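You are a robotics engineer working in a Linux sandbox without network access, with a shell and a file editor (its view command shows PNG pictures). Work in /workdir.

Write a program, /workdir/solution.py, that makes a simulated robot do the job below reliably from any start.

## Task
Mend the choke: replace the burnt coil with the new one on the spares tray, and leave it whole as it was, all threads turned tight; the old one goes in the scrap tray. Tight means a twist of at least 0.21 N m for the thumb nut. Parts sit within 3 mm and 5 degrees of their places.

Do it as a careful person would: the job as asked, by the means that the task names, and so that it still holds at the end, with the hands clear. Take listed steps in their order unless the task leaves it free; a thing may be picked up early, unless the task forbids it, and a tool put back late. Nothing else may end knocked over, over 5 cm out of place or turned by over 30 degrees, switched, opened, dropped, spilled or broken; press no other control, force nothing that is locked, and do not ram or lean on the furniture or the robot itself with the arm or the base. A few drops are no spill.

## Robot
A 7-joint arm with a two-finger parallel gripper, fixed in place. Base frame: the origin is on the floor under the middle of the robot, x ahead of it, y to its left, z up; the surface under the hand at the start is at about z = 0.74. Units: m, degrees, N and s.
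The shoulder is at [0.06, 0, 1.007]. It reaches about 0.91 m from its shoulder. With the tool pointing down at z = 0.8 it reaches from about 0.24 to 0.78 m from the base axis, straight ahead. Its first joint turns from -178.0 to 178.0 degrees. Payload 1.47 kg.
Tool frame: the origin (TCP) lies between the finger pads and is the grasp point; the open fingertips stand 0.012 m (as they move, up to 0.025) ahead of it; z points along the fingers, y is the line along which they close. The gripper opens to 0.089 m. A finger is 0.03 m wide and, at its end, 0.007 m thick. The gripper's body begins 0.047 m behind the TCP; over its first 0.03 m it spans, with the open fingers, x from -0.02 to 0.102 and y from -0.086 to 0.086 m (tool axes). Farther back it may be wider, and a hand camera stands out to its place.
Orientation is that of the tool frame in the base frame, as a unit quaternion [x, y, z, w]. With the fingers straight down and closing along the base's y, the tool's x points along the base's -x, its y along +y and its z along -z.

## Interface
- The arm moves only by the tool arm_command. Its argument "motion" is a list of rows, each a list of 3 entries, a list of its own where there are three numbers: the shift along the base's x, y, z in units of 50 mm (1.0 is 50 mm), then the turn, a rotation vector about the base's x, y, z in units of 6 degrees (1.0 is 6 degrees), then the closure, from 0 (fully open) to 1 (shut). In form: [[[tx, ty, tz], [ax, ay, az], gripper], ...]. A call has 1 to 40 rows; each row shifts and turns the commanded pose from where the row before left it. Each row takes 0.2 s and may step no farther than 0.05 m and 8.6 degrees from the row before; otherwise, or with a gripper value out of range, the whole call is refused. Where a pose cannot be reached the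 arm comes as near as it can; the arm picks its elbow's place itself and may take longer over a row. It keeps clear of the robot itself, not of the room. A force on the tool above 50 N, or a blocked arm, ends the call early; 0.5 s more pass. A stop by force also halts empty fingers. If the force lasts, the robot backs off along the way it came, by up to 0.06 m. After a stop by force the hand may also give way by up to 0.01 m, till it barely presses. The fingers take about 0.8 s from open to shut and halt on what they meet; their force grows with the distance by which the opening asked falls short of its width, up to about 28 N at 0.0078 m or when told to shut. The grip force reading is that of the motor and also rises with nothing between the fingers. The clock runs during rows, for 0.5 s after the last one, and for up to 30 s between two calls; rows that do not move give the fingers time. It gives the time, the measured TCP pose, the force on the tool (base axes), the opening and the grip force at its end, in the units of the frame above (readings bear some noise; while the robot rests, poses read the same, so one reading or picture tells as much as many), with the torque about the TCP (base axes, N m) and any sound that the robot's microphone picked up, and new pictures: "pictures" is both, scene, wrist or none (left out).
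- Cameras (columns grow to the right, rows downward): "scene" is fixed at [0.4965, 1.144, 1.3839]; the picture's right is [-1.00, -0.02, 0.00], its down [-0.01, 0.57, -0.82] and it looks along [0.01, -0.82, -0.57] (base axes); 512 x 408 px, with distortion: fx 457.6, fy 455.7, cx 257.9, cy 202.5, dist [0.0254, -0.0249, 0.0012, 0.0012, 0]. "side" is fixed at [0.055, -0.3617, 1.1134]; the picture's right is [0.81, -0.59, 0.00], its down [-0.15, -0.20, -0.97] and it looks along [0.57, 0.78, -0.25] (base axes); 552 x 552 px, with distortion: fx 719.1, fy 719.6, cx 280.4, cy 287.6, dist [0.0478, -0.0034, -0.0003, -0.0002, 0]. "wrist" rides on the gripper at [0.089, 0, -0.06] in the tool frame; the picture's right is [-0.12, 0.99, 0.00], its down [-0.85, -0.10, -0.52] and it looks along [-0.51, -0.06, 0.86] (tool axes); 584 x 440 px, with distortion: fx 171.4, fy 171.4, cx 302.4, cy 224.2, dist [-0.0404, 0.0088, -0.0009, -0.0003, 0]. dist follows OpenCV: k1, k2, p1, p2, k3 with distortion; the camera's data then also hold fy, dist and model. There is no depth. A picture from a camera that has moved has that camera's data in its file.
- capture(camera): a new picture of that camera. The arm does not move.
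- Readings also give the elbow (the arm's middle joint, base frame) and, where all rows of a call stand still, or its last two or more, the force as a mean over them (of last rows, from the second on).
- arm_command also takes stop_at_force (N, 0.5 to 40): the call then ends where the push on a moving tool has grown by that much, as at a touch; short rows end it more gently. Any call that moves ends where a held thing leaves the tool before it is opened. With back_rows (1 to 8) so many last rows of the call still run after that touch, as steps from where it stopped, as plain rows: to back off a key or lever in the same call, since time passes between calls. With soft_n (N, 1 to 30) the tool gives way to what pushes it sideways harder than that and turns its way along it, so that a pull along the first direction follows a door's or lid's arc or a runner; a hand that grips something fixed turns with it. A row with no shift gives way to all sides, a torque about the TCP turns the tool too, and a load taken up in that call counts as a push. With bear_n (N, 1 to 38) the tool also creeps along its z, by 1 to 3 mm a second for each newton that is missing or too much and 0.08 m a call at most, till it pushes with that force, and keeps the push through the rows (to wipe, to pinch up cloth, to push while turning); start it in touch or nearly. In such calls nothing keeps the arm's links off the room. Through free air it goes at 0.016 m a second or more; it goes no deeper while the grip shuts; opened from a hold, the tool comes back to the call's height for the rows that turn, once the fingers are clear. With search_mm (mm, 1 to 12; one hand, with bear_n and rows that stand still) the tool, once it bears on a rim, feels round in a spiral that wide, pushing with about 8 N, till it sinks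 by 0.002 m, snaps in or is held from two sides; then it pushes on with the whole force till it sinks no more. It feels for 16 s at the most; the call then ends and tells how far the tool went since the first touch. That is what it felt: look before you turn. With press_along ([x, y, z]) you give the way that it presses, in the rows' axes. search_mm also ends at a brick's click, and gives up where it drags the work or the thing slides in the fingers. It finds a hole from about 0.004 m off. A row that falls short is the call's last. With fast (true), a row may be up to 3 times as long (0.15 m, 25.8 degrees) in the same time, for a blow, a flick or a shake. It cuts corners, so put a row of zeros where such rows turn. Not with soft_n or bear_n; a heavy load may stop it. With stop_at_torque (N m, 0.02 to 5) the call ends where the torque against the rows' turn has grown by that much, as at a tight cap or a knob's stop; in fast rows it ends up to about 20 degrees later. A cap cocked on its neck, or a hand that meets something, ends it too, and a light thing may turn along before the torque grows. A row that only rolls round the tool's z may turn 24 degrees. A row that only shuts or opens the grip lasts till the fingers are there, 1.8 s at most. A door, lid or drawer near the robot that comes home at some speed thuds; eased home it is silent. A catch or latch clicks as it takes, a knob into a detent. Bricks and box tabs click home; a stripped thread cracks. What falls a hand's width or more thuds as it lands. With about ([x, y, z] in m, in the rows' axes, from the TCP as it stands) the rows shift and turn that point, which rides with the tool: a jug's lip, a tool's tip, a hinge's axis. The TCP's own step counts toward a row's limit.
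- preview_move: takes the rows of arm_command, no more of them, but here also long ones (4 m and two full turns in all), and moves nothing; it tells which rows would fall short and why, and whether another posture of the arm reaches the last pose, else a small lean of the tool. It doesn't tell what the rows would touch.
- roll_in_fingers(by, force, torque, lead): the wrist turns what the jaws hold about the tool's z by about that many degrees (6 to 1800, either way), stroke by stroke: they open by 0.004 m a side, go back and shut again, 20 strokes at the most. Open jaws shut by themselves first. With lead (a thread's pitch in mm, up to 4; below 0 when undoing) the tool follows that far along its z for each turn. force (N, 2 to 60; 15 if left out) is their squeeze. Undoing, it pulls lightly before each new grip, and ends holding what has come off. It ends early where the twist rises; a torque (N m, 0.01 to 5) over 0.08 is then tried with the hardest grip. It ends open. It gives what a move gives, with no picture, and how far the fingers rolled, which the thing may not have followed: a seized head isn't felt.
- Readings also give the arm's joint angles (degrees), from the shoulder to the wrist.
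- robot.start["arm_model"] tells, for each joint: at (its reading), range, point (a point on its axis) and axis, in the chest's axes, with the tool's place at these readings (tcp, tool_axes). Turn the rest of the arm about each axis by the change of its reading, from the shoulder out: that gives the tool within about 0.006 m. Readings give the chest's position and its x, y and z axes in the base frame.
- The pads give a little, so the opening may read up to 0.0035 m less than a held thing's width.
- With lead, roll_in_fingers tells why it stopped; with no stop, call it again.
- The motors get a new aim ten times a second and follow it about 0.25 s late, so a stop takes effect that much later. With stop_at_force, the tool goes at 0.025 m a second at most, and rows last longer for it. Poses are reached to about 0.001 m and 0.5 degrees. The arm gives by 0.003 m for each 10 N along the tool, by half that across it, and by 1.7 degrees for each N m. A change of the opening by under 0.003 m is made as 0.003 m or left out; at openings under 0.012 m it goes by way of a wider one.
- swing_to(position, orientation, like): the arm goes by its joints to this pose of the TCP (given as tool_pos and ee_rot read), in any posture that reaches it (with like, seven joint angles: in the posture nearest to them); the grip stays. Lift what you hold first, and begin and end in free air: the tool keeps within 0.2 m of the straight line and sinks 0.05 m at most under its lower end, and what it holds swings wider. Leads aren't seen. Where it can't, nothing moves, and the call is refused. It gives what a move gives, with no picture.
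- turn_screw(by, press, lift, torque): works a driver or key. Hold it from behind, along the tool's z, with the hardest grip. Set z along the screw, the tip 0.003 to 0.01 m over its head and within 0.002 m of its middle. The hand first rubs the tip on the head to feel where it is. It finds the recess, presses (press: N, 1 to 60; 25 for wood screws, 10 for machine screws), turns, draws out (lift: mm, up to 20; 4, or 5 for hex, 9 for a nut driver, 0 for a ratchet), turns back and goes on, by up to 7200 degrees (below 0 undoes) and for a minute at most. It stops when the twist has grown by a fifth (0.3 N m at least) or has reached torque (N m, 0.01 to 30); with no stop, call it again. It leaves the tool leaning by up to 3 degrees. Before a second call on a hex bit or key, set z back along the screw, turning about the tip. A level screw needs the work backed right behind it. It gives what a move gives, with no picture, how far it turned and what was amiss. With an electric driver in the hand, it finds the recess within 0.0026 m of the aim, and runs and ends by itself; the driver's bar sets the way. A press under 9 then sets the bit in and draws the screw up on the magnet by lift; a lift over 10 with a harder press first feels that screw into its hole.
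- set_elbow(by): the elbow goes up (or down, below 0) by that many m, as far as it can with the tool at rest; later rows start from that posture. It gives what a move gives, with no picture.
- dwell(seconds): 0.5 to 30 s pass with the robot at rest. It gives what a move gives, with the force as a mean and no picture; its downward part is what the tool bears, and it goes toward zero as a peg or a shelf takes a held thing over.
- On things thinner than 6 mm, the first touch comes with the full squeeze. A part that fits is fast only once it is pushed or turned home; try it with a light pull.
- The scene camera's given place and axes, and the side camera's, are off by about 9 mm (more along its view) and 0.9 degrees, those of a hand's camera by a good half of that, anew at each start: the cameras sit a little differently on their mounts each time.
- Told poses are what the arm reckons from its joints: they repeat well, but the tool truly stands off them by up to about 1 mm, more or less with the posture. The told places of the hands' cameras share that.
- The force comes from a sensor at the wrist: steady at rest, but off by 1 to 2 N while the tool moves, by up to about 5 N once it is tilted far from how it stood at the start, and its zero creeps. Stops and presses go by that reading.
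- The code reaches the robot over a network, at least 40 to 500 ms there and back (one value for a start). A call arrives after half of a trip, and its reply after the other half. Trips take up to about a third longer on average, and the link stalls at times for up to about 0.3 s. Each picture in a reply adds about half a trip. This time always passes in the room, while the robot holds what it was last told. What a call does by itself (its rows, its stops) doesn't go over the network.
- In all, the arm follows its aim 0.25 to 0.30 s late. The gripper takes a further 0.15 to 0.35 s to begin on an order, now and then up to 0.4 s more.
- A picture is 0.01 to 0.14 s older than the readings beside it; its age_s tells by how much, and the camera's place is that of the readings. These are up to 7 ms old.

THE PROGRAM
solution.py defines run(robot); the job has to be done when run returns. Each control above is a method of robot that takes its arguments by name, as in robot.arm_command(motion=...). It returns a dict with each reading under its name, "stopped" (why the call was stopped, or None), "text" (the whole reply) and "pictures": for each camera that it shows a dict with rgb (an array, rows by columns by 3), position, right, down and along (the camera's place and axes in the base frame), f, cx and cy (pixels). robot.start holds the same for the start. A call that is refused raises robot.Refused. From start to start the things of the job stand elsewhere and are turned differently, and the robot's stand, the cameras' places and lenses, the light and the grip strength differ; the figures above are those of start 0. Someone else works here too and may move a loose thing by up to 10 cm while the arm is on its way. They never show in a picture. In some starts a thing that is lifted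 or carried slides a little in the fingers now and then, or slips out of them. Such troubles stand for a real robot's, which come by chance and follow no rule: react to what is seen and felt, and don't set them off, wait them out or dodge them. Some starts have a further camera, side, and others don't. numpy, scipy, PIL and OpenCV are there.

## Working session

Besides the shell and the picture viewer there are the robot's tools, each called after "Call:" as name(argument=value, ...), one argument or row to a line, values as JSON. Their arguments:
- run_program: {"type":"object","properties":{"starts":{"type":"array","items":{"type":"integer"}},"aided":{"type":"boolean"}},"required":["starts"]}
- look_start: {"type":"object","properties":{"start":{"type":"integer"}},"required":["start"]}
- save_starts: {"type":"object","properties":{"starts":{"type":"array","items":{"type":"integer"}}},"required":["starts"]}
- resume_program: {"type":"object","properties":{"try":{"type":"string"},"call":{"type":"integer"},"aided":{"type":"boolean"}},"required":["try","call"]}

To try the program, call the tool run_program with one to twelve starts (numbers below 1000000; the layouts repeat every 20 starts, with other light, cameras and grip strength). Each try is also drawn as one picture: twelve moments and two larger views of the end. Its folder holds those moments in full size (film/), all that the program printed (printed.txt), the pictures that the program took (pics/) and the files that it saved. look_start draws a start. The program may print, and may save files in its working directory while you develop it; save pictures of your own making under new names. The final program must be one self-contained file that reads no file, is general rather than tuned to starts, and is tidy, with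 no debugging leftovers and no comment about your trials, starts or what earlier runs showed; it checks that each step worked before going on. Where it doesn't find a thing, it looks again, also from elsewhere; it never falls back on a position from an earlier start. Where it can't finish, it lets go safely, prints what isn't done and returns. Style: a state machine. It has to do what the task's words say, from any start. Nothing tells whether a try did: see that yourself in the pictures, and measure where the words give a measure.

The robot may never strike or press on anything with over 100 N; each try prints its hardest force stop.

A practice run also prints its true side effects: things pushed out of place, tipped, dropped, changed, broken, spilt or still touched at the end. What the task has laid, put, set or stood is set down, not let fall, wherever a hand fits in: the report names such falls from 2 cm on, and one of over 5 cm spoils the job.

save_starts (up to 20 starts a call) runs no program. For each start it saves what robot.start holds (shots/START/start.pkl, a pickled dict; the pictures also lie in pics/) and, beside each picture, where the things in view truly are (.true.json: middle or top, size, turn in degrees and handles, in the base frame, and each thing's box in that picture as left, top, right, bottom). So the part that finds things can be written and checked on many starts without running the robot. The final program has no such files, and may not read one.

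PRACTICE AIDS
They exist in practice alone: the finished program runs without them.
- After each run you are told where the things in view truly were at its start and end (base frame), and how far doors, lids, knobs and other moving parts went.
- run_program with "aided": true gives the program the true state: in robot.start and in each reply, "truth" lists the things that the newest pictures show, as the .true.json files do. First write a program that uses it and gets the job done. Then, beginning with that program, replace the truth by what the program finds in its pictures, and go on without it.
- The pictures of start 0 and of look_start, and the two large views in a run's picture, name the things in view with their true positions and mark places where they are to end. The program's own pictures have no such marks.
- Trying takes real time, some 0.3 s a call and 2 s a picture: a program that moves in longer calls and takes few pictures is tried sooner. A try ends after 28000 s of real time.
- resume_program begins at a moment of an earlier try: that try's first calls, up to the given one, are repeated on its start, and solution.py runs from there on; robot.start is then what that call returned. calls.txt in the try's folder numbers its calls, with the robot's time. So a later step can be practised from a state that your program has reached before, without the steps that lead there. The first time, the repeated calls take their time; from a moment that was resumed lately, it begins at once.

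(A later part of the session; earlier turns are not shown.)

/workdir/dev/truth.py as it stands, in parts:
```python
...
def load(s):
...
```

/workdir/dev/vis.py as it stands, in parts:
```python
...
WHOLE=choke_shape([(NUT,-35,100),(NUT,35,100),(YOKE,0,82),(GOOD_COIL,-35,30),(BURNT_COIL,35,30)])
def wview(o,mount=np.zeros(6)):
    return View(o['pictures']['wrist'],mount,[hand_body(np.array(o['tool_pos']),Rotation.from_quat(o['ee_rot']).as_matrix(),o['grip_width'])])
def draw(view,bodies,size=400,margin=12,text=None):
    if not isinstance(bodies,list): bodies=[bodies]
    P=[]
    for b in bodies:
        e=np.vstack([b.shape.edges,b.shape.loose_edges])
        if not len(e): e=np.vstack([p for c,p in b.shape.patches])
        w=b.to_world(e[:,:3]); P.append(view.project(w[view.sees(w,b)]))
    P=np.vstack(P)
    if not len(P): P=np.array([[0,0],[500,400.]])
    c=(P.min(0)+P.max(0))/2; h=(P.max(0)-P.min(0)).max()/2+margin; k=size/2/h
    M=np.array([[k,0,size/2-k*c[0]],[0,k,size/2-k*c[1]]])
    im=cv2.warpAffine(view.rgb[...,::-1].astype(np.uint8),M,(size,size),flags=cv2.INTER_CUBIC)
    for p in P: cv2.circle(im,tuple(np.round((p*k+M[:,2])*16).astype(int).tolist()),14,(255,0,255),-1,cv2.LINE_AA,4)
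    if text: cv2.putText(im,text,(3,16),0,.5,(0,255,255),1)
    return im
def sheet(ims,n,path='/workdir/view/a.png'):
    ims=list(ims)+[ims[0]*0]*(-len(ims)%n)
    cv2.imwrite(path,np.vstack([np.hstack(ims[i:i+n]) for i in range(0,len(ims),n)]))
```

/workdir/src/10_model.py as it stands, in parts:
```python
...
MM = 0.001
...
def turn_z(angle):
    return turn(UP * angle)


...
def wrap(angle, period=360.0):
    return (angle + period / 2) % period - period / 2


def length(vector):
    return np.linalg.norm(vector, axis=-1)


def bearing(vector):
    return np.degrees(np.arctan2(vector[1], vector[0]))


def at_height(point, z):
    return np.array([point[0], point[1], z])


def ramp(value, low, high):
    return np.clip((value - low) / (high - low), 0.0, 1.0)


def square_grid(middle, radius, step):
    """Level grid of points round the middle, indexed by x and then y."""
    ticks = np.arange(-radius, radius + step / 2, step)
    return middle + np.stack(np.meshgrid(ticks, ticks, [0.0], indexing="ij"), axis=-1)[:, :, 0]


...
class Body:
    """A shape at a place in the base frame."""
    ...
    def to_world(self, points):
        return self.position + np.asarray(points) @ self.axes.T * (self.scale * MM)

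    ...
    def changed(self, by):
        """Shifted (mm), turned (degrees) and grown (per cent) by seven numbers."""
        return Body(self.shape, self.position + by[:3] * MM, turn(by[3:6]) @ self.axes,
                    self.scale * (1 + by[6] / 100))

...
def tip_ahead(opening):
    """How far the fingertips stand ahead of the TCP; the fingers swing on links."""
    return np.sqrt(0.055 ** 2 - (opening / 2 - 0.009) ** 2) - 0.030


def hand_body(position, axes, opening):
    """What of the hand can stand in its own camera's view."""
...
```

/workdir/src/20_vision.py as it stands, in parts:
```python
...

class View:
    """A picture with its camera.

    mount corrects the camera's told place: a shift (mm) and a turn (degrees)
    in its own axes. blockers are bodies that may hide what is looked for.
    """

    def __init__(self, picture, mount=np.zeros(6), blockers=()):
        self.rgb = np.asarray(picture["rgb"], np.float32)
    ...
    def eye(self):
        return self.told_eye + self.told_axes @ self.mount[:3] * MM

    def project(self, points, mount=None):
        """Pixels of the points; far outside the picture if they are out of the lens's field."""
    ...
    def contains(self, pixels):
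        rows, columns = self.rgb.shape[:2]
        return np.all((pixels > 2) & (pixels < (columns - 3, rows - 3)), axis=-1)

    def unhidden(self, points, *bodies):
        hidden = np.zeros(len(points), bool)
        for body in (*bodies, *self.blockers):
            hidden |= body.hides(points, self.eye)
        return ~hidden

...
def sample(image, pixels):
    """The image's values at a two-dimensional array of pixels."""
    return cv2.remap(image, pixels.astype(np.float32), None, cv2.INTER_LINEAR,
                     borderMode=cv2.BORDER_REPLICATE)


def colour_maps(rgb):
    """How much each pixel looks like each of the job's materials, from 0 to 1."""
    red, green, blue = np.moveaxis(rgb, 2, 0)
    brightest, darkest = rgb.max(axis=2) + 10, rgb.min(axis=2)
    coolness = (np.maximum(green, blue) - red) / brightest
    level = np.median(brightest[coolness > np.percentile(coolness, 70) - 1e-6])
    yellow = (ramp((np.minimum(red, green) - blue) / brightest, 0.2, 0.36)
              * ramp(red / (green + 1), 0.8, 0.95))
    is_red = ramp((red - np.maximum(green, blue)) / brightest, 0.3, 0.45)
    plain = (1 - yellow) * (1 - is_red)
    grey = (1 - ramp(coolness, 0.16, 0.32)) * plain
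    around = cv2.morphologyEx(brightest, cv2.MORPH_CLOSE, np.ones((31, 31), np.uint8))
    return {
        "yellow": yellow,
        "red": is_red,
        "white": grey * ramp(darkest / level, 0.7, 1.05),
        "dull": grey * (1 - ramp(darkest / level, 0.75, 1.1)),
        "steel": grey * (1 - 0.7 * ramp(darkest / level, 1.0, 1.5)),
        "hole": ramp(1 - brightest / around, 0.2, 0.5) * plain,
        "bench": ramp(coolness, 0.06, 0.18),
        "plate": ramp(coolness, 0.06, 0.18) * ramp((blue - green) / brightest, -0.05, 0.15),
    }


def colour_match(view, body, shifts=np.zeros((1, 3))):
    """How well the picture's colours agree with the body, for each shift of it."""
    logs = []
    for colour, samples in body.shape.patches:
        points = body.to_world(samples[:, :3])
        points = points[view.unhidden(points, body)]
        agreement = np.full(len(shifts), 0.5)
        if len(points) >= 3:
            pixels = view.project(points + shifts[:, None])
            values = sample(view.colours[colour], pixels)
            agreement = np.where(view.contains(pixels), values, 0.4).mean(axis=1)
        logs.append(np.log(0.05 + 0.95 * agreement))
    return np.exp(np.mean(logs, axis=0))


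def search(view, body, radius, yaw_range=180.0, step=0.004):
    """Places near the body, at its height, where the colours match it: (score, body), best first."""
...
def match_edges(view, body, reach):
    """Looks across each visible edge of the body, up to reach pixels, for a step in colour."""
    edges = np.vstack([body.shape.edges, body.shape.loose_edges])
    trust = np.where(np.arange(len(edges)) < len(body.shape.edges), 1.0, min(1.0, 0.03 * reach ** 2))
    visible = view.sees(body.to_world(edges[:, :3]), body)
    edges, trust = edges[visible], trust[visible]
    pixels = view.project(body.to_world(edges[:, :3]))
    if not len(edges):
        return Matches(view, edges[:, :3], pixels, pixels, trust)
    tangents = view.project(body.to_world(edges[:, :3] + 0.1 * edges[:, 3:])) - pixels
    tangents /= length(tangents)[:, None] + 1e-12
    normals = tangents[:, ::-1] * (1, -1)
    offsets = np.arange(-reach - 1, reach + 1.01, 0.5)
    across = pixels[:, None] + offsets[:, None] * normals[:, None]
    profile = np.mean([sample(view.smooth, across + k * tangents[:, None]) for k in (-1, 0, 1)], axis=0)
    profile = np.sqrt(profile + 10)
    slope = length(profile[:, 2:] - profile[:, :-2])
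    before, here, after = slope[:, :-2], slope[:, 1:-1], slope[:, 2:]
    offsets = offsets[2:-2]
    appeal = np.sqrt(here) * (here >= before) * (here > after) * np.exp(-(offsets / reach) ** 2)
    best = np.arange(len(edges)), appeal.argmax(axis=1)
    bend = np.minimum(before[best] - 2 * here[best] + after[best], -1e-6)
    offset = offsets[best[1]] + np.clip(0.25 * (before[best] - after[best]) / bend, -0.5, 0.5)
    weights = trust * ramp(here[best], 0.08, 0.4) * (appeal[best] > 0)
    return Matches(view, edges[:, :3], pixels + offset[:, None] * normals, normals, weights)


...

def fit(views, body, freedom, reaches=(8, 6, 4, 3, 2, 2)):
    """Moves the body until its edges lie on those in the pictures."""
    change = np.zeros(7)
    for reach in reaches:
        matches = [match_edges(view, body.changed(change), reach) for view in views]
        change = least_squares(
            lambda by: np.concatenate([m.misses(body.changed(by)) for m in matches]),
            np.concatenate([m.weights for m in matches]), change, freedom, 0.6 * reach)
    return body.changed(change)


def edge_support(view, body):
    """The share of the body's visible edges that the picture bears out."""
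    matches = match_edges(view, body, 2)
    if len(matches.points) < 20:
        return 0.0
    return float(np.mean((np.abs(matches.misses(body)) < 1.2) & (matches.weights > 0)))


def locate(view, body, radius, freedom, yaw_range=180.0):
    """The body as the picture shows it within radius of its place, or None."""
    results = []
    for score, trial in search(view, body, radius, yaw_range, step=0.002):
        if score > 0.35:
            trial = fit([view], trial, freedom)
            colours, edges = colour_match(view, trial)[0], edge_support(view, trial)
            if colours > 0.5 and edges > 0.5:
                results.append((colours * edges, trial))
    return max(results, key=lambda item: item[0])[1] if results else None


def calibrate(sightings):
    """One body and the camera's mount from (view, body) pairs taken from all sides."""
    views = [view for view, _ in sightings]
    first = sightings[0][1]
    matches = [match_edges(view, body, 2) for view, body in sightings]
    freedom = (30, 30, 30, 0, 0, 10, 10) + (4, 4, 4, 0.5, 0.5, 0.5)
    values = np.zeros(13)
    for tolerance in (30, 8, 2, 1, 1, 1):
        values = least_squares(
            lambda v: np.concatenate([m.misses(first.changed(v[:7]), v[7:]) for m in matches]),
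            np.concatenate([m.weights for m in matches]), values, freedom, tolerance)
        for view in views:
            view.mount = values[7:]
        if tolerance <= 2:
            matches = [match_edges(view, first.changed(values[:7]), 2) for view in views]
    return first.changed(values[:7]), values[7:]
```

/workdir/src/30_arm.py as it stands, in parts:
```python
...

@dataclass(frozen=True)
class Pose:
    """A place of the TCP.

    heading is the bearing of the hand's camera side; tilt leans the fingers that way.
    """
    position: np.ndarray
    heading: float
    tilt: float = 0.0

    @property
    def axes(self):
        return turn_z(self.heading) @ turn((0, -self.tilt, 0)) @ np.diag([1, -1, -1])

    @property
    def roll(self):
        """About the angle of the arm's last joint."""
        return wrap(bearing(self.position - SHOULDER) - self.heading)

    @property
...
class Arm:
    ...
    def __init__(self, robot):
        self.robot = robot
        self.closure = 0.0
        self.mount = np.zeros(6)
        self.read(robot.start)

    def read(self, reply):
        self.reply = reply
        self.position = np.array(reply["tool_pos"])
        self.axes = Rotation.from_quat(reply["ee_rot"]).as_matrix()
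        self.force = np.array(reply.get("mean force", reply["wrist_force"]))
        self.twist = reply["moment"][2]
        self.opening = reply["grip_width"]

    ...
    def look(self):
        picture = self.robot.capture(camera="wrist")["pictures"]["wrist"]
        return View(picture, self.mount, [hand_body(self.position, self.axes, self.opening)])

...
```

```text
truly, at the start (base frame, m): choke core middle [0.507, 0.315, 0.801], turned -55.0 degrees; coil middle [0.583, 0.651, 0.774], turned -165.0 degrees; coil middle [0.527, 0.287, 0.799], turned -55.0 degrees; yoke bar middle [0.507, 0.315, 0.836], turned -55.0 degrees; thumb nut middle [0.487, 0.343, 0.852], turned -55.0 degrees; thumb nut middle [0.526, 0.288, 0.852], turned -55.0 degrees; burnt coil middle [0.487, 0.343, 0.799], turned -55.0 degrees; scrap tray top [0.482, 0.082, 0.751], turned -89.0 degrees; scrap tray middle [0.482, 0.082, 0.762], turned -89.0 degrees
truly, at the end (base frame, m): choke core middle [0.507, 0.315, 0.801], turned -55.0 degrees; coil middle [0.583, 0.651, 0.774], turned -165.0 degrees; coil middle [0.527, 0.287, 0.799], turned -55.0 degrees; yoke bar middle [0.507, 0.315, 0.836], turned -55.0 degrees; thumb nut middle [0.487, 0.343, 0.852], turned -55.0 degrees; thumb nut middle [0.526, 0.288, 0.852], turned -55.0 degrees; burnt coil middle [0.487, 0.343, 0.799], turned -55.0 degrees; scrap tray top [0.482, 0.082, 0.751], turned -89.0 degrees; spares tray middle [0.585, 0.632, 0.752], turned -111.0 degrees; leaflet middle [0.819, 0.487, 0.88], turned -97.0 degrees
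0.1 j7 0.6 F[-0.1, 0.1, -0.1] M[-0.02, -0.03, -0.01] w0.0888 g0.1 
  #3 picture 1
  #4 t14.7 arm12  p[0.4518, 0.2768, 1.0796] h35.2 t29.7,0.2 j7 -5.4 F[0.0, -0.1, 0.0] M[0.01, 0.0, 0.0] w0.0888 g0.0 
  #5 picture 2
  #6 t17.9 arm9  p[0.298, 0.4156, 1.0805] h60.0 t29.9,-0.0 j7 -10.2 F[0.2, 0.2, 0.4] M[-0.06, 0.04, -0.01] w0.0888 g0.1 
  #7 picture 3
  #8 t21.4 arm10  p[0.4754, 0.2913, 0.9772] h35.2 t0.3,-0.3 j7 1.1 F[0.1, -0.1, 0.1] M[0.01, 0.01, 0.0] w0.0888 g0.0 
  #9 picture 4
  #10 t27.7 arm25  p[0.5416, 0.3103, 0.9129] h170.1 t-0.0,-0.1 j7 -130.0 F[0.4, 0.0, -0.1] M[0.0, 0.04, 0.0] w0.0888 g0.0 
  #11 picture 5
  #12 t32.5 arm17  p[0.501, 0.2801, 0.9117] h80.2 t0.2,-0.0 j7 -45.0 F[0.1, -0.3, 0.0] M[0.05, 0.03, 0.01] w0.0888 g0.0 
  #13 picture 6
  #14 t37.4 arm18  p[0.4722, 0.3215, 0.9117] h-9.9 t0.0,0.0 j7 49.4 F[0.1, -0.1, -0.1] M[0.02, 0.01, 0.0] w0.0888 g0.1 
  #15 picture 7
  #16 t42.2 arm17  p[0.5124, 0.3503, 0.912] h-99.8 t-0.3,0.4 j7 136.3 F[0.0, -0.2, -0.2] M[0.04, 0.0, 0.0] w0.0888 g0.1 
  #17 picture 8
  #18 t51.6 arm40  p[0.5089, 0.3161, 0.9119] h125.1 t0.1,-0.1 j7 -82.7 F[0.0, -0.2, -0.2] M[0.03, -0.01, 0.0] w0.0177 g0.1 
  #19 picture 9
  #20 t54.3 arm4 {'stop_at_force': 5} p[0.5063, 0.3143, 0.8767] h125.0 t0.1,-0.1 j7 -81.7 F[0.2, -0.2, -0.2] M[0.02, 0.03, 0.0] w0.0177 g0.1 
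  #21 t55.8 arm3  p[0.5063, 0.3144, 0.877] h125.0 t0.1,-0.1 j7 -81.7 F[0.31, -0.2, -0.24] M[0.04, 0.04, 0.0] w0.0177 g0.1 
  #22 picture 10
  #23 t59.9 arm26 {'stop_at_force': 3} p[0.5067, 0.315, 0.8702] h125.0 t0.1,-0.1 j7 -81.4 F[0.2, -0.3, 0.3] M[0.0, 0.06, 0.0] w0.0173 g0.1 stopped in row 14: the force on the tool changed by as much as was ask
  #24 t61.4 arm3  p[0.5068, 0.3151, 0.8703] h125.0 t0.1,-0.1 j7 -81.4 F[0.33, -0.18, 0.08] M[0.02, 0.08, 0.0] w0.0173 g0.1 
  #25 picture 11
TOUCH 0.0013011136476382967 [ 0.33 -0.18  0.08]
  #26 t63.5 arm4  p[0.5069, 0.3146, 0.9465] h125.0 t0.1,-0.1 j7 -83.7 F[0.0, -0.2, -0.4] M[0.03, -0.01, 0.0] w0.0177 g0.1 
tilt 50 0.6342481382371608
  #27 t68.0 arm18  p[0.5328, 0.5888, 0.9044] h51.1 t49.9,-0.0 j7 -6.2 F[0.4, -0.5, 0.3] M[0.0, 0.08, 0.06] w0.0888 g0.0 
  #28 picture 12
[52.3, 39.2, -0.1, 97.4, 7.1, -6.5, -6.2] [0.198, 0.1788, 1.2013] [-0.0001  0.0002  0.0004]
  #29 t71.2 arm9  p[0.544, 0.6414, 0.8445] h15.1 t49.7,0.2 j7 46.8 F[0.1, -0.2, 0.3] M[0.0, 0.03, 0.04] w0.0888 g0.1 
  #30 picture 13
[89.6, 74.4, -56.7, 66.4, 23.3, 24.1, 46.8] [0.106, 0.29, 1.0581] [-0.0004  0.0008  0.0005]
  #31 picture 14
every row is in reach

start 18: the program ran to its end; ended at 68 s after 31 calls; force stops 0; side effects: none; picture: runs/012_start18/film.png
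truly, at the start (base frame, m): choke core middle [0.479, 0.483, 0.794], turned -52.0 degrees; coil middle [0.489, 0.68, 0.765], turned 114.0 degrees; coil middle [0.501, 0.454, 0.792], turned -52.0 degrees; yoke bar middle [0.479, 0.483, 0.831], turned -52.0 degrees; thumb nut middle [0.457, 0.512, 0.848], turned -52.0 degrees; thumb nut middle [0.501, 0.454, 0.848], turned -52.0 degrees; burnt coil middle [0.457, 0.512, 0.792], turned -52.0 degrees; scrap tray top [0.406, 0.28, 0.741], turned 105.0 degrees; scrap tray middle [0.406, 0.28, 0.751], turned 105.0 degrees
truly, at the end (base frame, m): choke core middle [0.479, 0.483, 0.794], turned -52.0 degrees; coil middle [0.489, 0.68, 0.765], turned 114.0 degrees; coil middle [0.501, 0.454, 0.792], turned -52.0 degrees; yoke bar middle [0.479, 0.483, 0.831], turned -52.0 degrees; thumb nut middle [0.457, 0.512, 0.848], turned -52.0 degrees; thumb nut middle [0.501, 0.454, 0.848], turned -52.0 degrees; burnt coil middle [0.457, 0.512, 0.792], turned -52.0 degrees; scrap tray top [0.406, 0.28, 0.741], turned 105.0 degrees; spares tray middle [0.496, 0.69, 0.741], turned -80.0 degrees; scrap tray middle [0.406, 0.28, 0.751], turned 105.0 degrees
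-0.1, -0.4, 0.0] M[0.04, -0.01, 0.02] w0.0889 g0.0 
  #2 picture 1
  #3 t11.7 arm12  p[0.3742, 0.3631, 1.0806] h49.1 t30.4,-0.1 j7 -2.3 F[0.0, -0.4, 0.1] M[0.04, 0.0, 0.01] w0.0889 g0.1 
  #4 picture 2
  #5 t14.7 arm9  p[0.1917, 0.4615, 1.0794] h73.8 t29.7,0.3 j7 -6.5 F[-0.1, -0.3, 0.0] M[0.04, -0.01, -0.01] w0.0889 g0.0 
  #6 picture 3
  #7 t18.4 arm12  p[0.4529, 0.4522, 0.9662] h49.3 t0.1,-0.5 j7 0.8 F[0.2, -0.1, -0.4] M[0.02, 0.02, 0.0] w0.0889 g0.1 
  #8 picture 4
  #9 t24.6 arm25  p[0.5146, 0.4846, 0.9025] h-176.2 t0.2,0.1 j7 -128.0 F[0.1, -0.4, 0.0] M[0.05, 0.03, -0.02] w0.0889 g0.1 
  #10 picture 5
  #11 t29.2 arm17  p[0.482, 0.4489, 0.9011] h94.1 t0.2,0.1 j7 -43.0 F[0.1, -0.3, -0.1] M[0.05, 0.01, 0.0] w0.0889 g0.2 
  #12 picture 6
  #13 t34.0 arm18  p[0.4437, 0.4799, 0.9004] h4.0 t-0.1,-0.0 j7 46.3 F[0.1, -0.3, -0.1] M[0.05, 0.01, 0.0] w0.0889 g0.1 
  #14 picture 7
  #15 t38.7 arm17  p[0.4768, 0.5181, 0.9013] h-86.0 t-0.2,-0.0 j7 131.2 F[0.4, -0.5, 0.0] M[0.07, 0.05, -0.01] w0.0889 g0.1 
  #16 picture 8
  #17 t48.5 arm39  p[0.4796, 0.4849, 0.9017] h128.0 t-0.2,0.1 j7 -71.9 F[0.1, -0.5, -0.1] M[0.07, 0.01, -0.01] w0.018 g0.0 
  #18 picture 9
  #19 t50.9 arm3 {'stop_at_force': 5} p[0.4797, 0.4834, 0.8724] h128.0 t0.2,-0.1 j7 -71.8 F[0.1, -0.5, -0.1] M[0.07, 0.01, 0.0] w0.018 g0.0 
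  #20 t52.3 arm3  p[0.4795, 0.4836, 0.8724] h128.0 t0.2,-0.1 j7 -71.7 F[0.07, -0.38, -0.07] M[0.05, 0.0, 0.0] w0.018 g0.1 
  #21 picture 10
  #22 t56.7 arm25 {'stop_at_force': 3} p[0.4798, 0.4828, 0.8645] h128.0 t0.2,-0.2 j7 -71.7 F[-0.2, -0.5, 0.6] M[0.05, -0.01, 0.0] w0.018 g0.0 stopped in row 16: the force on the tool changed by as much as was ask
  #23 t58.1 arm3  p[0.4798, 0.4828, 0.8646] h128.0 t0.2,-0.2 j7 -71.7 F[-0.05, -0.49, 0.2] M[0.05, -0.01, 0.0] w0.018 g0.1 
  #24 picture 11
TOUCH -0.00039999999999995595 [-0.05 -0.49  0.2 ]
  #25 t60.1 arm4  p[0.4788, 0.4833, 0.9355] h128.0 t-0.2,0.2 j7 -72.2 F[0.0, -0.4, -0.4] M[0.07, -0.01, 0.01] w0.018 g0.0 
tilt 35 0.6249424762897934
  #26 t64.3 arm17  p[0.4469, 0.6121, 0.896] h57.7 t35.0,-0.1 j7 3.5 F[0.1, -0.5, 0.1] M[0.04, 0.01, 0.01] w0.0889 g0.0 
  #27 picture 12
[54.4, 34.7, 3.6, 95.8, -5.2, 14.5, 3.5] [0.1801, 0.173, 1.218] [ 0.0006 -0.0002  0.001 ]
  #28 t67.2 arm8  p[0.452, 0.6636, 0.8341] h24.2 t34.8,-0.0 j7 50.2 F[-0.1, -0.3, 0.1] M[0.02, 0.0, 0.01] w0.0889 g0.1 
  #29 picture 13
[79.7, 56.0, -25.4, 71.4, -6.3, 29.8, 50.2] [0.1299, 0.2611, 1.1311] [-0.0005 -0.0001 -0.0009]
  #30 picture 14
every row is in reach

start 19: the program ran to its end; ended at 63 s after 31 calls; force stops 0; side effects: none; picture: runs/012_start19/film.png
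truly, at the start (base frame, m): choke core middle [0.286, 0.513, 0.8], turned -43.0 degrees; coil middle [0.26, 0.537, 0.797], turned -43.0 degrees; coil middle [0.02, 0.688, 0.771], turned 6.0 degrees; yoke bar middle [0.286, 0.513, 0.835], turned -43.0 degrees; thumb nut middle [0.26, 0.537, 0.852], turned -43.0 degrees; thumb nut middle [0.312, 0.489, 0.852], turned -43.0 degrees; burnt coil middle [0.313, 0.489, 0.797], turned -43.0 degrees; scrap tray top [0.558, 0.194, 0.747], turned -40.0 degrees
truly, at the end (base frame, m): choke core middle [0.286, 0.513, 0.8], turned -43.0 degrees; coil middle [0.26, 0.537, 0.797], turned -43.0 degrees; coil middle [0.02, 0.688, 0.771], turned 6.0 degrees; yoke bar middle [0.286, 0.513, 0.835], turned -43.0 degrees; thumb nut middle [0.26, 0.537, 0.852], turned -43.0 degrees; thumb nut middle [0.312, 0.489, 0.852], turned -43.0 degrees; burnt coil middle [0.313, 0.489, 0.797], turned -43.0 degrees; scrap tray top [0.558, 0.194, 0.747], turned -40.0 degrees; spares tray middle [0.04, 0.691, 0.748], turned -41.0 degrees
.1] M[-0.01, -0.02, 0.01] w0.0887 g0.0 
  #2 picture 1
  #3 t10.9 arm12  p[0.2533, 0.4388, 1.0801] h66.0 t30.0,0.3 j7 -5.9 F[-0.1, -0.2, 0.1] M[0.01, -0.01, 0.01] w0.0887 g0.1 
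  #4 picture 2
  #5 t13.8 arm9  p[0.0497, 0.48, 1.0798] h91.4 t29.9,0.3 j7 -10.5 F[-0.2, -0.1, -0.1] M[0.02, -0.02, 0.0] w0.0887 g0.1 
  #6 picture 3
  #7 t17.0 arm11  p[0.2712, 0.4764, 0.9726] h66.1 t-0.1,-0.2 j7 2.0 F[-0.1, -0.3, -0.2] M[0.05, -0.01, 0.01] w0.0887 g0.1 
  #8 picture 4
  #9 t23.1 arm25  p[0.319, 0.5245, 0.9085] h-158.4 t0.0,-0.2 j7 -128.5 F[-0.4, -0.2, 0.3] M[0.04, -0.07, 0.02] w0.0887 g0.1 
  #10 picture 5
  #11 t27.7 arm18  p[0.2976, 0.4797, 0.9084] h110.8 t0.1,0.3 j7 -42.9 F[0.0, -0.1, 0.0] M[0.01, 0.0, 0.01] w0.0887 g0.0 
  #12 picture 6
  #13 t32.4 arm18  p[0.2526, 0.5008, 0.909] h21.6 t0.2,-0.3 j7 49.8 F[-0.1, 0.0, 0.0] M[0.01, -0.02, 0.01] w0.0887 g0.0 
  #14 picture 7
  #15 t37.0 arm18  p[0.2738, 0.5453, 0.9072] h-69.1 t0.0,0.4 j7 136.2 F[-0.2, -0.2, 0.1] M[0.03, -0.05, 0.01] w0.0887 g0.1 
  #16 picture 8
  #17 t45.5 arm37  p[0.2844, 0.5143, 0.908] h137.0 t-0.2,-0.2 j7 -62.3 F[-0.2, -0.1, 0.0] M[0.02, -0.04, 0.01] w0.0177 g0.1 
  #18 picture 9
  #19 t47.7 arm4 {'stop_at_force': 5} p[0.2859, 0.5129, 0.8765] h136.9 t-0.3,-0.1 j7 -62.3 F[-0.3, -0.1, 0.1] M[0.01, -0.04, 0.02] w0.0177 g0.2 
  #20 t49.0 arm3  p[0.2859, 0.513, 0.8768] h136.9 t-0.2,-0.2 j7 -62.3 F[-0.22, -0.08, 0.18] M[0.01, -0.03, 0.02] w0.0177 g0.0 
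  #21 picture 10
  #22 t53.0 arm26 {'stop_at_force': 3} p[0.2862, 0.513, 0.8693] h136.9 t0.1,0.1 j7 -62.3 F[-0.4, 0.1, 1.0] M[-0.05, -0.06, 0.02] w0.0177 g0.0 stopped in row 14: the force on the tool changed by as much as was ask
  #23 t54.3 arm3  p[0.2862, 0.5131, 0.8693] h136.9 t0.2,0.2 j7 -62.3 F[-0.25, -0.14, 0.47] M[-0.02, -0.03, 0.01] w0.0177 g0.5 
  #24 picture 11
TOUCH 0.0003002045458349034 [-0.25 -0.14  0.47]
  #25 t56.1 arm4  p[0.2851, 0.5127, 0.9427] h137.0 t-0.1,-0.1 j7 -64.0 F[0.1, 0.0, -0.4] M[0.0, 0.01, 0.01] w0.0177 g0.0 
tilt 0 0.6137128032882918
  #26 t59.8 arm15  p[0.0256, 0.6091, 0.9012] h93.3 t-0.0,0.2 j7 9.2 F[-0.6, -0.3, 0.5] M[0.04, -0.1, 0.01] w0.0887 g0.0 
  #27 picture 12
[73.4, 32.8, 26.0, 86.2, -15.4, 64.5, 9.2] [0.0951, 0.197, 1.2279] [0.001  0.001  0.0002]
  #28 t62.0 arm5  p[0.0243, 0.6473, 0.8407] h96.2 t0.3,-0.4 j7 6.9 F[-0.1, -0.1, 0.0] M[0.01, -0.02, 0.0] w0.0887 g0.0 
  #29 picture 13
[76.3, 44.7, 24.3, 77.0, -18.6, 62.0, 6.9] [0.0961, 0.239, 1.1812] [ 0.0001 -0.0009 -0.0003]
  #30 picture 14
every row is in reach
```

```bash
cd /workdir
cd dev && cat > t2.py <<'E'
from vis import *
ims=[]
for s in (3,5,9,14,17):
    L=pickle.load(open(f'/workdir/runs/012_start{s}/log.pkl','rb'))
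    for i in (2,5,6,12,13):
        im=L[i]['pictures']['wrist']['rgb'][...,::-1].copy()
        im=cv2.resize(im,(400,300),interpolation=cv2.INTER_AREA)
        cv2.putText(im,f"{s} {i}",(3,16),0,.5,(0,255,255),1); ims.append(im)
sheet(ims,5)
E
python t2.py
```

```text
(no output)
```

View /workdir/view/a.png

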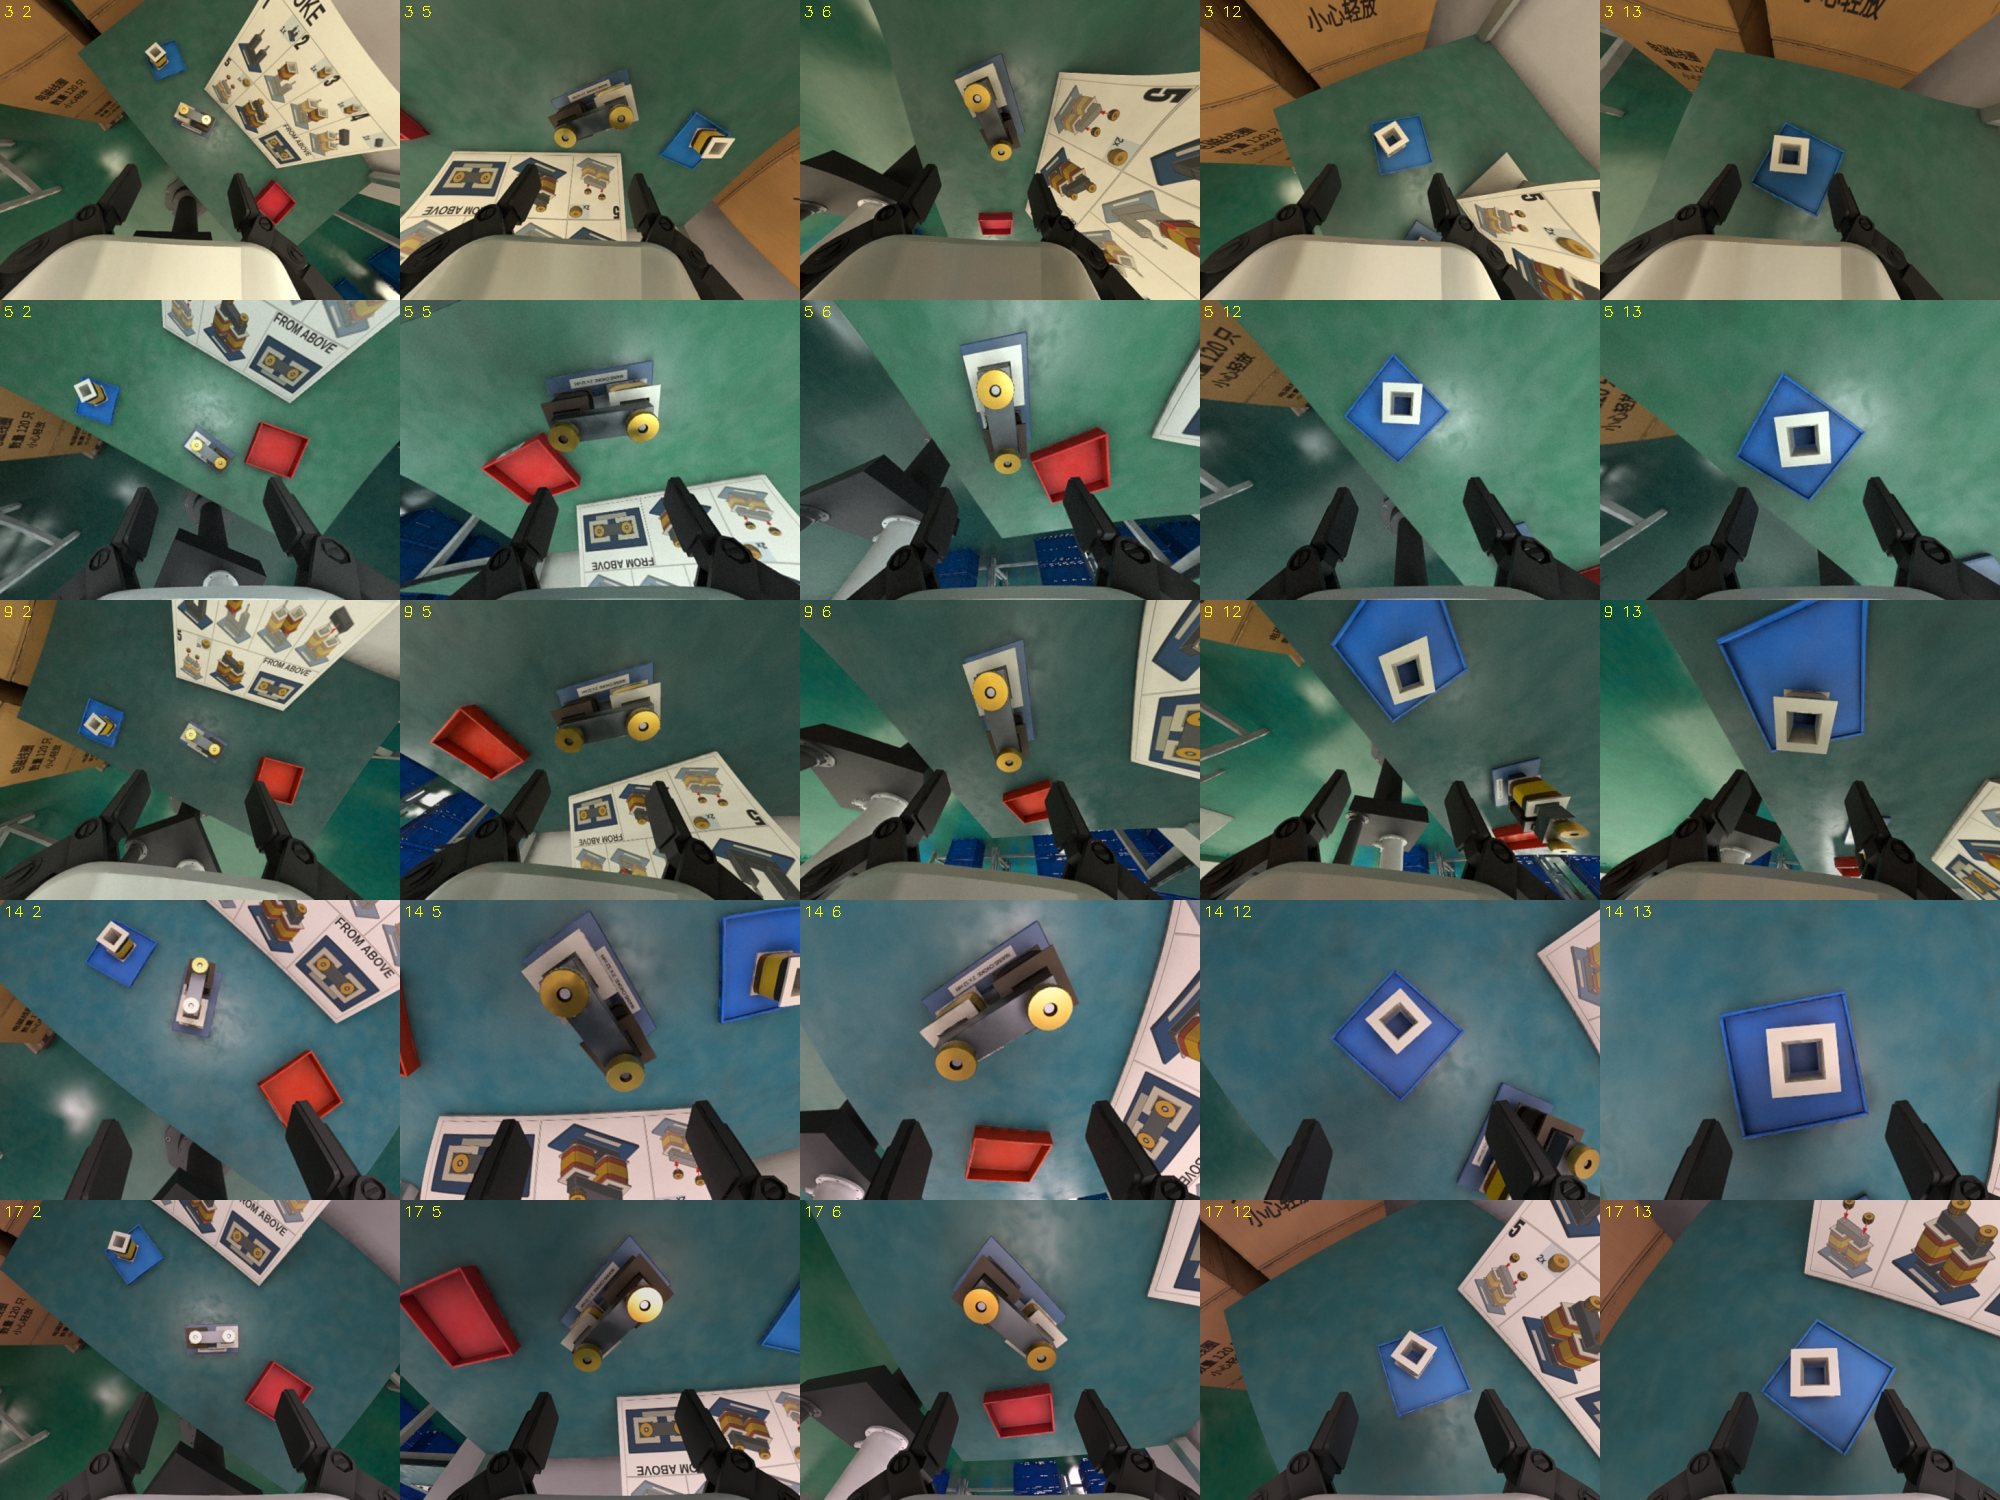

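```bash
cd /workdir/dev && cat > t2.py <<'E'
from vis import *
np.set_printoptions(precision=2)
for s in (1,3,5,6,7,9,12,14,15,17,18,19):
    L=pickle.load(open(f'/workdir/runs/012_start{s}/log.pkl','rb'))
    out=[]
    for i in (0,2,6,13):
        o=L[i]; v=wview(o); h=v.blockers[0]; tip=tip_ahead(o['grip_width'])/MM
        pts=h.to_world([[x,sg*44,tip-z] for x in (-6,0,6) for sg in (-1,1) for z in range(14,36,3)])
        f=sample(v.smooth,v.project(pts)[None])[0]; f=np.mean(f,0)
        d=v.smooth.min(2); ok=v.smooth.max(2)<250; w=np.median(v.smooth[ok&(d>np.percentile(d[ok],98))],0)
        out.append('%.2f %.2f %2.0f/%.2f %.2f %3.0f'%(f[0]/f[1],f[2]/f[1],f[1],w[0]/w[1],w[2]/w[1],w[1]))
    print('%2d'%s,' | '.join(out))
E
python t2.py
```

```text
 1 1.01 0.93 61/1.07 0.94 205 | 0.80 0.95 46/1.07 0.93 204 | 1.16 0.81 43/1.07 0.92 179 | 0.87 1.00 43/1.08 0.91 176
 3 1.09 0.80 41/1.06 0.83 229 | 0.98 0.80 26/1.04 0.86 237 | 1.03 0.79 27/1.08 0.82 218 | 0.98 0.88 22/1.07 0.85 181
 5 0.94 0.95 70/0.95 0.96 240 | 0.78 0.92 46/0.96 0.95 213 | 0.82 0.93 49/0.96 0.95 215 | 0.73 0.92 52/0.94 0.96 212
 6 0.95 0.87 39/0.98 0.89 200 | 0.86 0.86 27/0.95 0.93 212 | 0.95 0.88 29/0.98 0.89 200 | 0.84 0.94 21/0.96 0.91 169
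 7 1.17 0.75 59/0.99 0.91 215 | 0.79 0.88 55/0.98 0.92 221 | 0.89 0.94 81/0.99 0.91 232 | 0.79 0.89 61/0.99 0.90 196
 9 0.99 0.89 46/1.02 0.89 215 | 0.91 0.87 33/1.02 0.89 220 | 1.00 0.89 38/1.02 0.87 200 | 0.94 0.87 36/1.02 0.88 197
12 0.95 0.95 29/1.03 0.95 210 | 0.92 0.96 29/1.03 0.95 205 | 0.97 0.94 28/1.03 0.93 205 | 0.93 0.96 22/1.03 0.92 145
14 1.09 0.97 77/1.11 0.99 220 | 0.90 0.94 50/1.12 0.97 207 | 0.95 1.02 57/1.12 0.97 213 | 0.87 1.01 49/1.12 0.94 209
15 1.08 0.97 83/1.08 0.96 221 | 1.21 0.95 39/1.08 0.96 203 | 0.90 1.00 39/1.09 0.96 174 | 0.92 1.06 49/1.09 0.94 188
17 1.09 0.94 39/1.09 0.98 216 | 1.02 0.96 28/1.11 0.97 193 | 1.15 0.98 31/1.12 0.97 196 | 0.97 1.10 27/1.11 0.97 203
18 0.93 0.90 39/1.00 0.91 229 | 0.84 0.87 32/1.00 0.90 213 | 0.90 0.88 23/1.00 0.90 173 | 0.85 0.91 23/1.01 0.90 172
19 0.96 0.83 56/1.04 0.84 222 | 0.92 0.72 37/1.05 0.84 220 | 0.86 0.69 38/1.11 0.78 182 | 0.92 0.72 39/1.07 0.81 185
```

```bash
cd /workdir && python - <<'E'
s=open('src/20_vision.py').read()
a=s.index('class View:'); b=s.index('    @property\n    def eye')
s=s[:a]+'''def white_of(picture):
    """The colour in which this camera shows white things."""
    pixels = np.asarray(picture["rgb"], np.float32).reshape(-1, 3)
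    pixels = pixels[pixels.max(axis=1) < 250]
    darkest = pixels.min(axis=1)
    return np.median(pixels[darkest >= np.percentile(darkest, 98)], axis=0)


class View:
    """A picture with its camera.

    mount corrects the camera's told place: a shift (mm) and a turn (degrees)
    in its own axes. blockers are bodies that may hide what is looked for.
    """

    def __init__(self, picture, white, mount=np.zeros(6), blockers=()):
        self.rgb = cv2.GaussianBlur(np.asarray(picture["rgb"], np.float32) / white, (0, 0), 0.7)
        self.colours = colour_maps(self.rgb)
        self.told_eye = np.asarray(picture["position"], float)
        self.told_axes = np.column_stack([picture[key] for key in ("right", "down", "along")])
        self.focus = np.array([picture["f"], picture.get("fy", picture["f"])])
        self.centre = np.array([picture["cx"], picture["cy"]])
        self.distortion = picture.get("dist", np.zeros(5))
        self.mount = mount
        self.blockers = list(blockers)

'''+s[b:]
a=s.index('def colour_maps'); b=s.index('@dataclass\nclass Matches')
s=s[:a]+'''def colour_maps(rgb):
    """How much each pixel looks like each of the job's materials, from 0 to 1."""
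    red, green, blue = np.moveaxis(rgb, 2, 0)
    brightest, darkest = rgb.max(axis=2) + 0.04, rgb.min(axis=2)
    coolness = (np.maximum(green, blue) - red) / brightest
    yellow = (ramp((np.minimum(red, green) - blue) / brightest, 0.15, 0.3)
              * ramp(red / (green + 0.01), 0.8, 0.95) * ramp(green / (red + 0.01), 0.62, 0.75))
    is_red = ramp((red - np.maximum(green, blue)) / brightest, 0.33, 0.48)
    plain = (1 - yellow) * (1 - is_red)
    grey = (1 - ramp(coolness, 0.14, 0.3)) * plain
    white = grey * ramp(darkest, 0.35, 0.62) * ramp(darkest / brightest, 0.6, 0.75)
    around = cv2.morphologyEx(brightest, cv2.MORPH_CLOSE, np.ones((31, 31), np.uint8))
    return {
        "yellow": yellow,
        "brass": np.maximum(yellow, 0.8 * ramp(darkest, 0.85, 1.02)),
        "red": is_red,
        "white": white,
        "not white": 1 - white,
        "dull": grey * (1 - ramp(darkest, 0.4, 0.7)),
        "steel": grey,
        "hole": ramp(1 - brightest / around, 0.2, 0.5) * plain,
        "bench": ramp(coolness, 0.02, 0.14),
        "blue": ramp(coolness, 0.03, 0.15) * ramp((blue - green) / brightest, 0.0, 0.15),
    }


def colour_match(view, body, changes=np.zeros((1, 7))):
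    """How well the picture's colours agree with the body, for each small change of it."""
    colours, samples = zip(*body.shape.patches)
    patch = np.repeat(np.arange(len(samples)), [len(s) for s in samples])
    points = body.to_world(np.vstack(samples)[:, :3])
    visible = view.unhidden(points, body)
    arms, by = points[visible] - body.position, changes[:, None]
    arms = (arms + np.cross(np.radians(by[..., 3:6]), arms)) * (1 + by[..., 6:] / 100)
    pixels = view.project(body.position + by[..., :3] * MM + arms)
    agreement = np.full((len(colours), len(changes)), 0.5)
    for index, colour in enumerate(colours):
        own = pixels[:, patch[visible] == index]
        if own.shape[1] >= 3:
            values = sample(view.colours[colour], own)
            agreement[index] = np.where(view.contains(own), values, 0.4).mean(axis=1)
    return np.exp(np.log(0.05 + 0.95 * agreement).mean(axis=0))


def search(view, body, radius, step, yaw_range=180.0):
    """Places near the body, at its height, where the colours match it: (score, body), best first."""
    colour, samples = body.shape.patches[0]
    anchor = samples[:, :3].mean(axis=0)
    grid = square_grid(at_height(body.position, body.to_world(anchor)[2]), radius + 0.04, step)
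    pixels = view.project(grid)
    seen = sample(view.colours[colour], pixels) * view.contains(pixels)
    spread = 1 + 2 * round(length(samples[:, :3] - anchor).max() * MM / step)
    spots = grid[ndimage.uniform_filter(seen, spread) > 0.25]
    cell_size = 0.3 * (view.eye[2] - body.position[2])
    cells = np.unique(np.round(spots / cell_size), axis=0, return_inverse=True)[1].ravel()
    yaw_range = min(yaw_range, body.shape.symmetry / 2)
    found = []
    for cell in np.unique(cells):
        middle = spots[cells == cell].mean(axis=0)
        shifts = np.pad((spots[cells == cell] - middle) / MM, ((0, 0), (0, 4)))
        for yaw in np.linspace(-yaw_range, yaw_range, 1 + 2 * round(yaw_range / 10)):
            trial = replace(body, axes=turn_z(yaw) @ body.axes)
            trial = replace(trial, position=trial.position + middle - trial.to_world(anchor))
            scores = colour_match(view, trial, shifts)
            found.append((scores.max(), trial.changed(shifts[scores.argmax()])))
    distinct = []
    for score, trial in sorted(found, key=lambda item: -item[0]):
        if (len(distinct) < 4 and score > 0.3 and length(trial.position - body.position) < radius
                and all(length(trial.position - b.position) > 0.02 for _, b in distinct)):
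            distinct.append((score, trial))
    return distinct


def refine(view, body, freedom):
    """Moves the body to where its colours match best."""
    draws = np.random.default_rng(0).normal(size=(200, 7)) * freedom
    for share in (0.6, 0.4, 0.3, 0.2):
        scores = colour_match(view, body, share * draws)
        body = body.changed(share * draws[np.argsort(-scores)[:8]].mean(axis=0))
    return body


'''+s[b:]
s=s.replace('view.smooth','view.rgb').replace('np.sqrt(profile + 10)','np.sqrt(profile + 0.05)').replace('ramp(here[best], 0.08, 0.4)','ramp(here[best], 0.006, 0.028)')
a=s.index('def locate'); b=s.index('def calibrate')
s=s[:a]+'''def locate(view, body, radius, freedom, yaw_range=180.0):
    """The body as the picture shows it within radius of its place, or None."""
    results = []
    for _, trial in search(view, body, radius, 0.003, yaw_range):
        trial = fit([view], refine(view, trial, freedom), freedom)
        colours, edges = colour_match(view, trial)[0], edge_support(view, trial)
        if colours > 0.55 and edges > 0.65:
            results.append((colours * edges, trial))
    return max(results, key=lambda item: item[0])[1] if results else None


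'''+s[b:]
s=s.replace('reaches=(8, 6, 4, 3, 2, 2)','reaches=(5, 4, 3, 2, 2)')
open('src/20_vision.py','w').write(s)
s=open('src/30_arm.py').read()
s=s.replace('''        self.mount = np.zeros(6)
''','''        self.mount = np.zeros(6)
        self.white = white_of(robot.start["pictures"]["wrist"])
''').replace('return View(picture, self.mount, [hand_body(self.position, self.axes, self.opening)])','hand = hand_body(self.position, self.axes, self.opening)\n        return View(picture, self.white, self.mount, [hand])')
open('src/30_arm.py','w').write(s)
s=open('dev/vis.py').read()
s=s.replace("View(o['pictures']['wrist'],mount,","View(o['pictures']['wrist'],o['white'],mount,").replace("view.rgb[...,::-1].astype(np.uint8)","np.clip(view.rgb[...,::-1]**gamma*230,0,255).astype(np.uint8)").replace("text=None):","text=None,gamma=.8):")
s+='''
def logs(run,s):
    L=pickle.load(open(f'/workdir/runs/{run:03d}_start{s}/log.pkl','rb')); w=white_of(L[0]['pictures']['wrist'])
    for o in L: o['white']=w
    return L
def things(o,name):
    t=o.get('truth') or []
    t=t['things'] if isinstance(t,dict) and 'things' in t else t
    return [x for x in t if x['name']==name and 'centre' in x]
def true_choke(o):
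    c=things(o,'choke core')[0]; b=things(o,'burnt coil')[0]
    yaw=c['yaw']+180*(abs(wrap(bearing(np.subtract(b['centre'],c['centre']))-c['yaw']))>90)
    sc=(c['size'][0]+c['size'][1]+c['size'][2])/(.15+.084+.112)
    return Body(WHOLE,at_height(c['centre'],(c['foot_top_z'][0]+c['centre'][2]-.056*sc+c['foot_top_z'][1]-.112*sc)/3),turn_z(yaw),sc)
S12=(1,3,5,6,7,9,12,14,15,17,18,19)
'''
open('dev/vis.py','w').write(s)
E
cd dev; cat > t1.py <<'E'
from vis import *
ims=[]; res={}
for s in S12:
    L=logs(12,s); T=true_choke(L[0]); S=[]; out=[]
    for i in (4,5,6,7,8):
        t=time.time(); v=wview(L[i])
        b=locate(v,Body(WHOLE,at_height(T.position,.74)+[.02,.02,0]),.1,(6,6,0,0,0,8,10))
        if b is None: out.append('NONE'); continue
        out.append('%.2f/%.2f %+.0f'%(colour_match(v,b)[0],edge_support(v,b),wrap(b.yaw-T.yaw))); S.append((v,b))
    t=time.time()-t
    b,m=calibrate(S); res[s]=(b.position,b.axes,b.scale,m)
    print(s,out,'%.1fs'%t,((b.position-T.position)*1000).round(1),'%.1f %.3f'%(wrap(b.yaw-T.yaw),b.scale/T.scale),m.round(1),[round(edge_support(v,b),2) for v,_ in S])
    ims.append(draw(S[2][0],b,480))
sheet(ims[::2],3); pickle.dump(res,open('cal12.pkl','wb'))
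E
python t1.py
```

```text
1 ['0.64/0.92 +1', '0.84/0.80 +1', '0.89/0.83 +1', '0.68/0.81 +1', '0.90/0.81 +1'] 0.9s [0.5 0.5 2.4] 0.3 0.992 [-5.2  2.6  0.1  0.  -0.3  0.3] [0.9, 0.78, 0.85, 0.82, 0.78]
3 ['0.69/0.88 -1', '0.86/0.94 -0', '0.91/0.88 -1', '0.89/0.92 -1', '0.78/0.89 -0'] 0.9s [ 0.4  0.2 -7.6] -0.6 1.015 [ 0.3 -1.2 -2.8 -0.3  0.1  0.2] [0.86, 0.91, 0.89, 0.94, 0.89]
5 ['0.70/0.87 -1', '0.90/0.88 -0', '0.89/0.78 -0', '0.89/0.85 -0', '0.64/0.82 -0'] 0.6s [ 0.3 -0.4  3.5] -0.5 1.008 [-1.2  2.2  1.2 -0.3 -0.4  0. ] [0.87, 0.87, 0.85, 0.85, 0.86]
6 ['0.84/0.95 +0', '0.80/0.90 +0', '0.66/0.88 +0', '0.70/0.92 +0', '0.91/0.91 +0'] 0.6s [-0.4  0.2 -4.9] 0.3 1.007 [ 1.7  1.5  2.6 -0.2 -0.2 -0.2] [0.96, 0.88, 0.89, 0.9, 0.91]
7 ['0.71/0.87 -0', '0.85/0.82 -0', '0.87/0.79 +0', '0.72/0.83 -0', '0.82/0.88 +0'] 0.9s [-0.6 -0.3  3.4] -0.0 0.984 [-6.8  6.3  2.3  0.3 -0.   0. ] [0.84, 0.81, 0.81, 0.88, 0.8]
9 ['0.69/0.84 +1', '0.89/0.91 +0', '0.88/0.84 +0', '0.93/0.84 +0', '0.78/0.85 -0'] 0.8s [-0.7  0.3  4.6] -0.0 0.978 [-1.7  1.3  3.3  0.1  0.5  0.5] [0.79, 0.77, 0.86, 0.84, 0.86]
12 ['0.77/0.87 +1', '0.90/0.83 +1', '0.89/0.92 +0', '0.85/0.81 +0', '0.95/0.93 +0'] 0.9s [ 0.3 -0.5 -2.4] 0.6 1.004 [ 2.4 -6.9 -4.6 -0.1 -0.1 -0.2] [0.87, 0.86, 0.88, 0.84, 0.94]
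14 ['NONE', '0.89/0.81 +0', '0.89/0.76 +1', '0.82/0.76 +0', 'NONE'] 0.7s [ 0.6  0.6 -4.4] 0.4 1.048 [ 5.6 -2.8 -0.8 -0.2  0.1 -0. ] [0.81, 0.77, 0.73]
15 ['0.65/0.86 +1', '0.82/0.82 +1', '0.78/0.81 +1', '0.92/0.76 +0', '0.69/0.84 +1'] 0.7s [-0.1 -0.   4.8] 0.2 0.983 [-2.7  3.4  5.9 -0.3 -0.4  0.5] [0.8, 0.81, 0.8, 0.75, 0.84]
17 ['0.70/0.88 +0', '0.77/0.80 +0', '0.83/0.77 +0', '0.68/0.83 +0', '0.69/0.82 +1'] 0.6s [0.6 0.6 7.7] 0.3 0.975 [ 0.   4.   0.7  0.3 -0.2 -0.1] [0.79, 0.83, 0.81, 0.86, 0.85]
18 ['0.69/0.87 -0', '0.85/0.86 -0', '0.70/0.87 -0', '0.82/0.88 +0', '0.91/0.88 -0'] 0.6s [-0.7  0.5 -1.7] -0.2 1.012 [-2.2  1.   1.3 -0.5  0.  -0. ] [0.89, 0.92, 0.93, 0.89, 0.89]
19 ['0.76/0.88 -0', '0.85/0.86 -1', '0.88/0.86 -1', '0.93/0.89 -0', '0.72/0.91 -0'] 0.7s [ 0.2 -0.1  0.1] -0.4 1.009 [ 2.2  5.   4.4 -0.1 -0.1 -0.1] [0.88, 0.89, 0.83, 0.92, 0.85]
```

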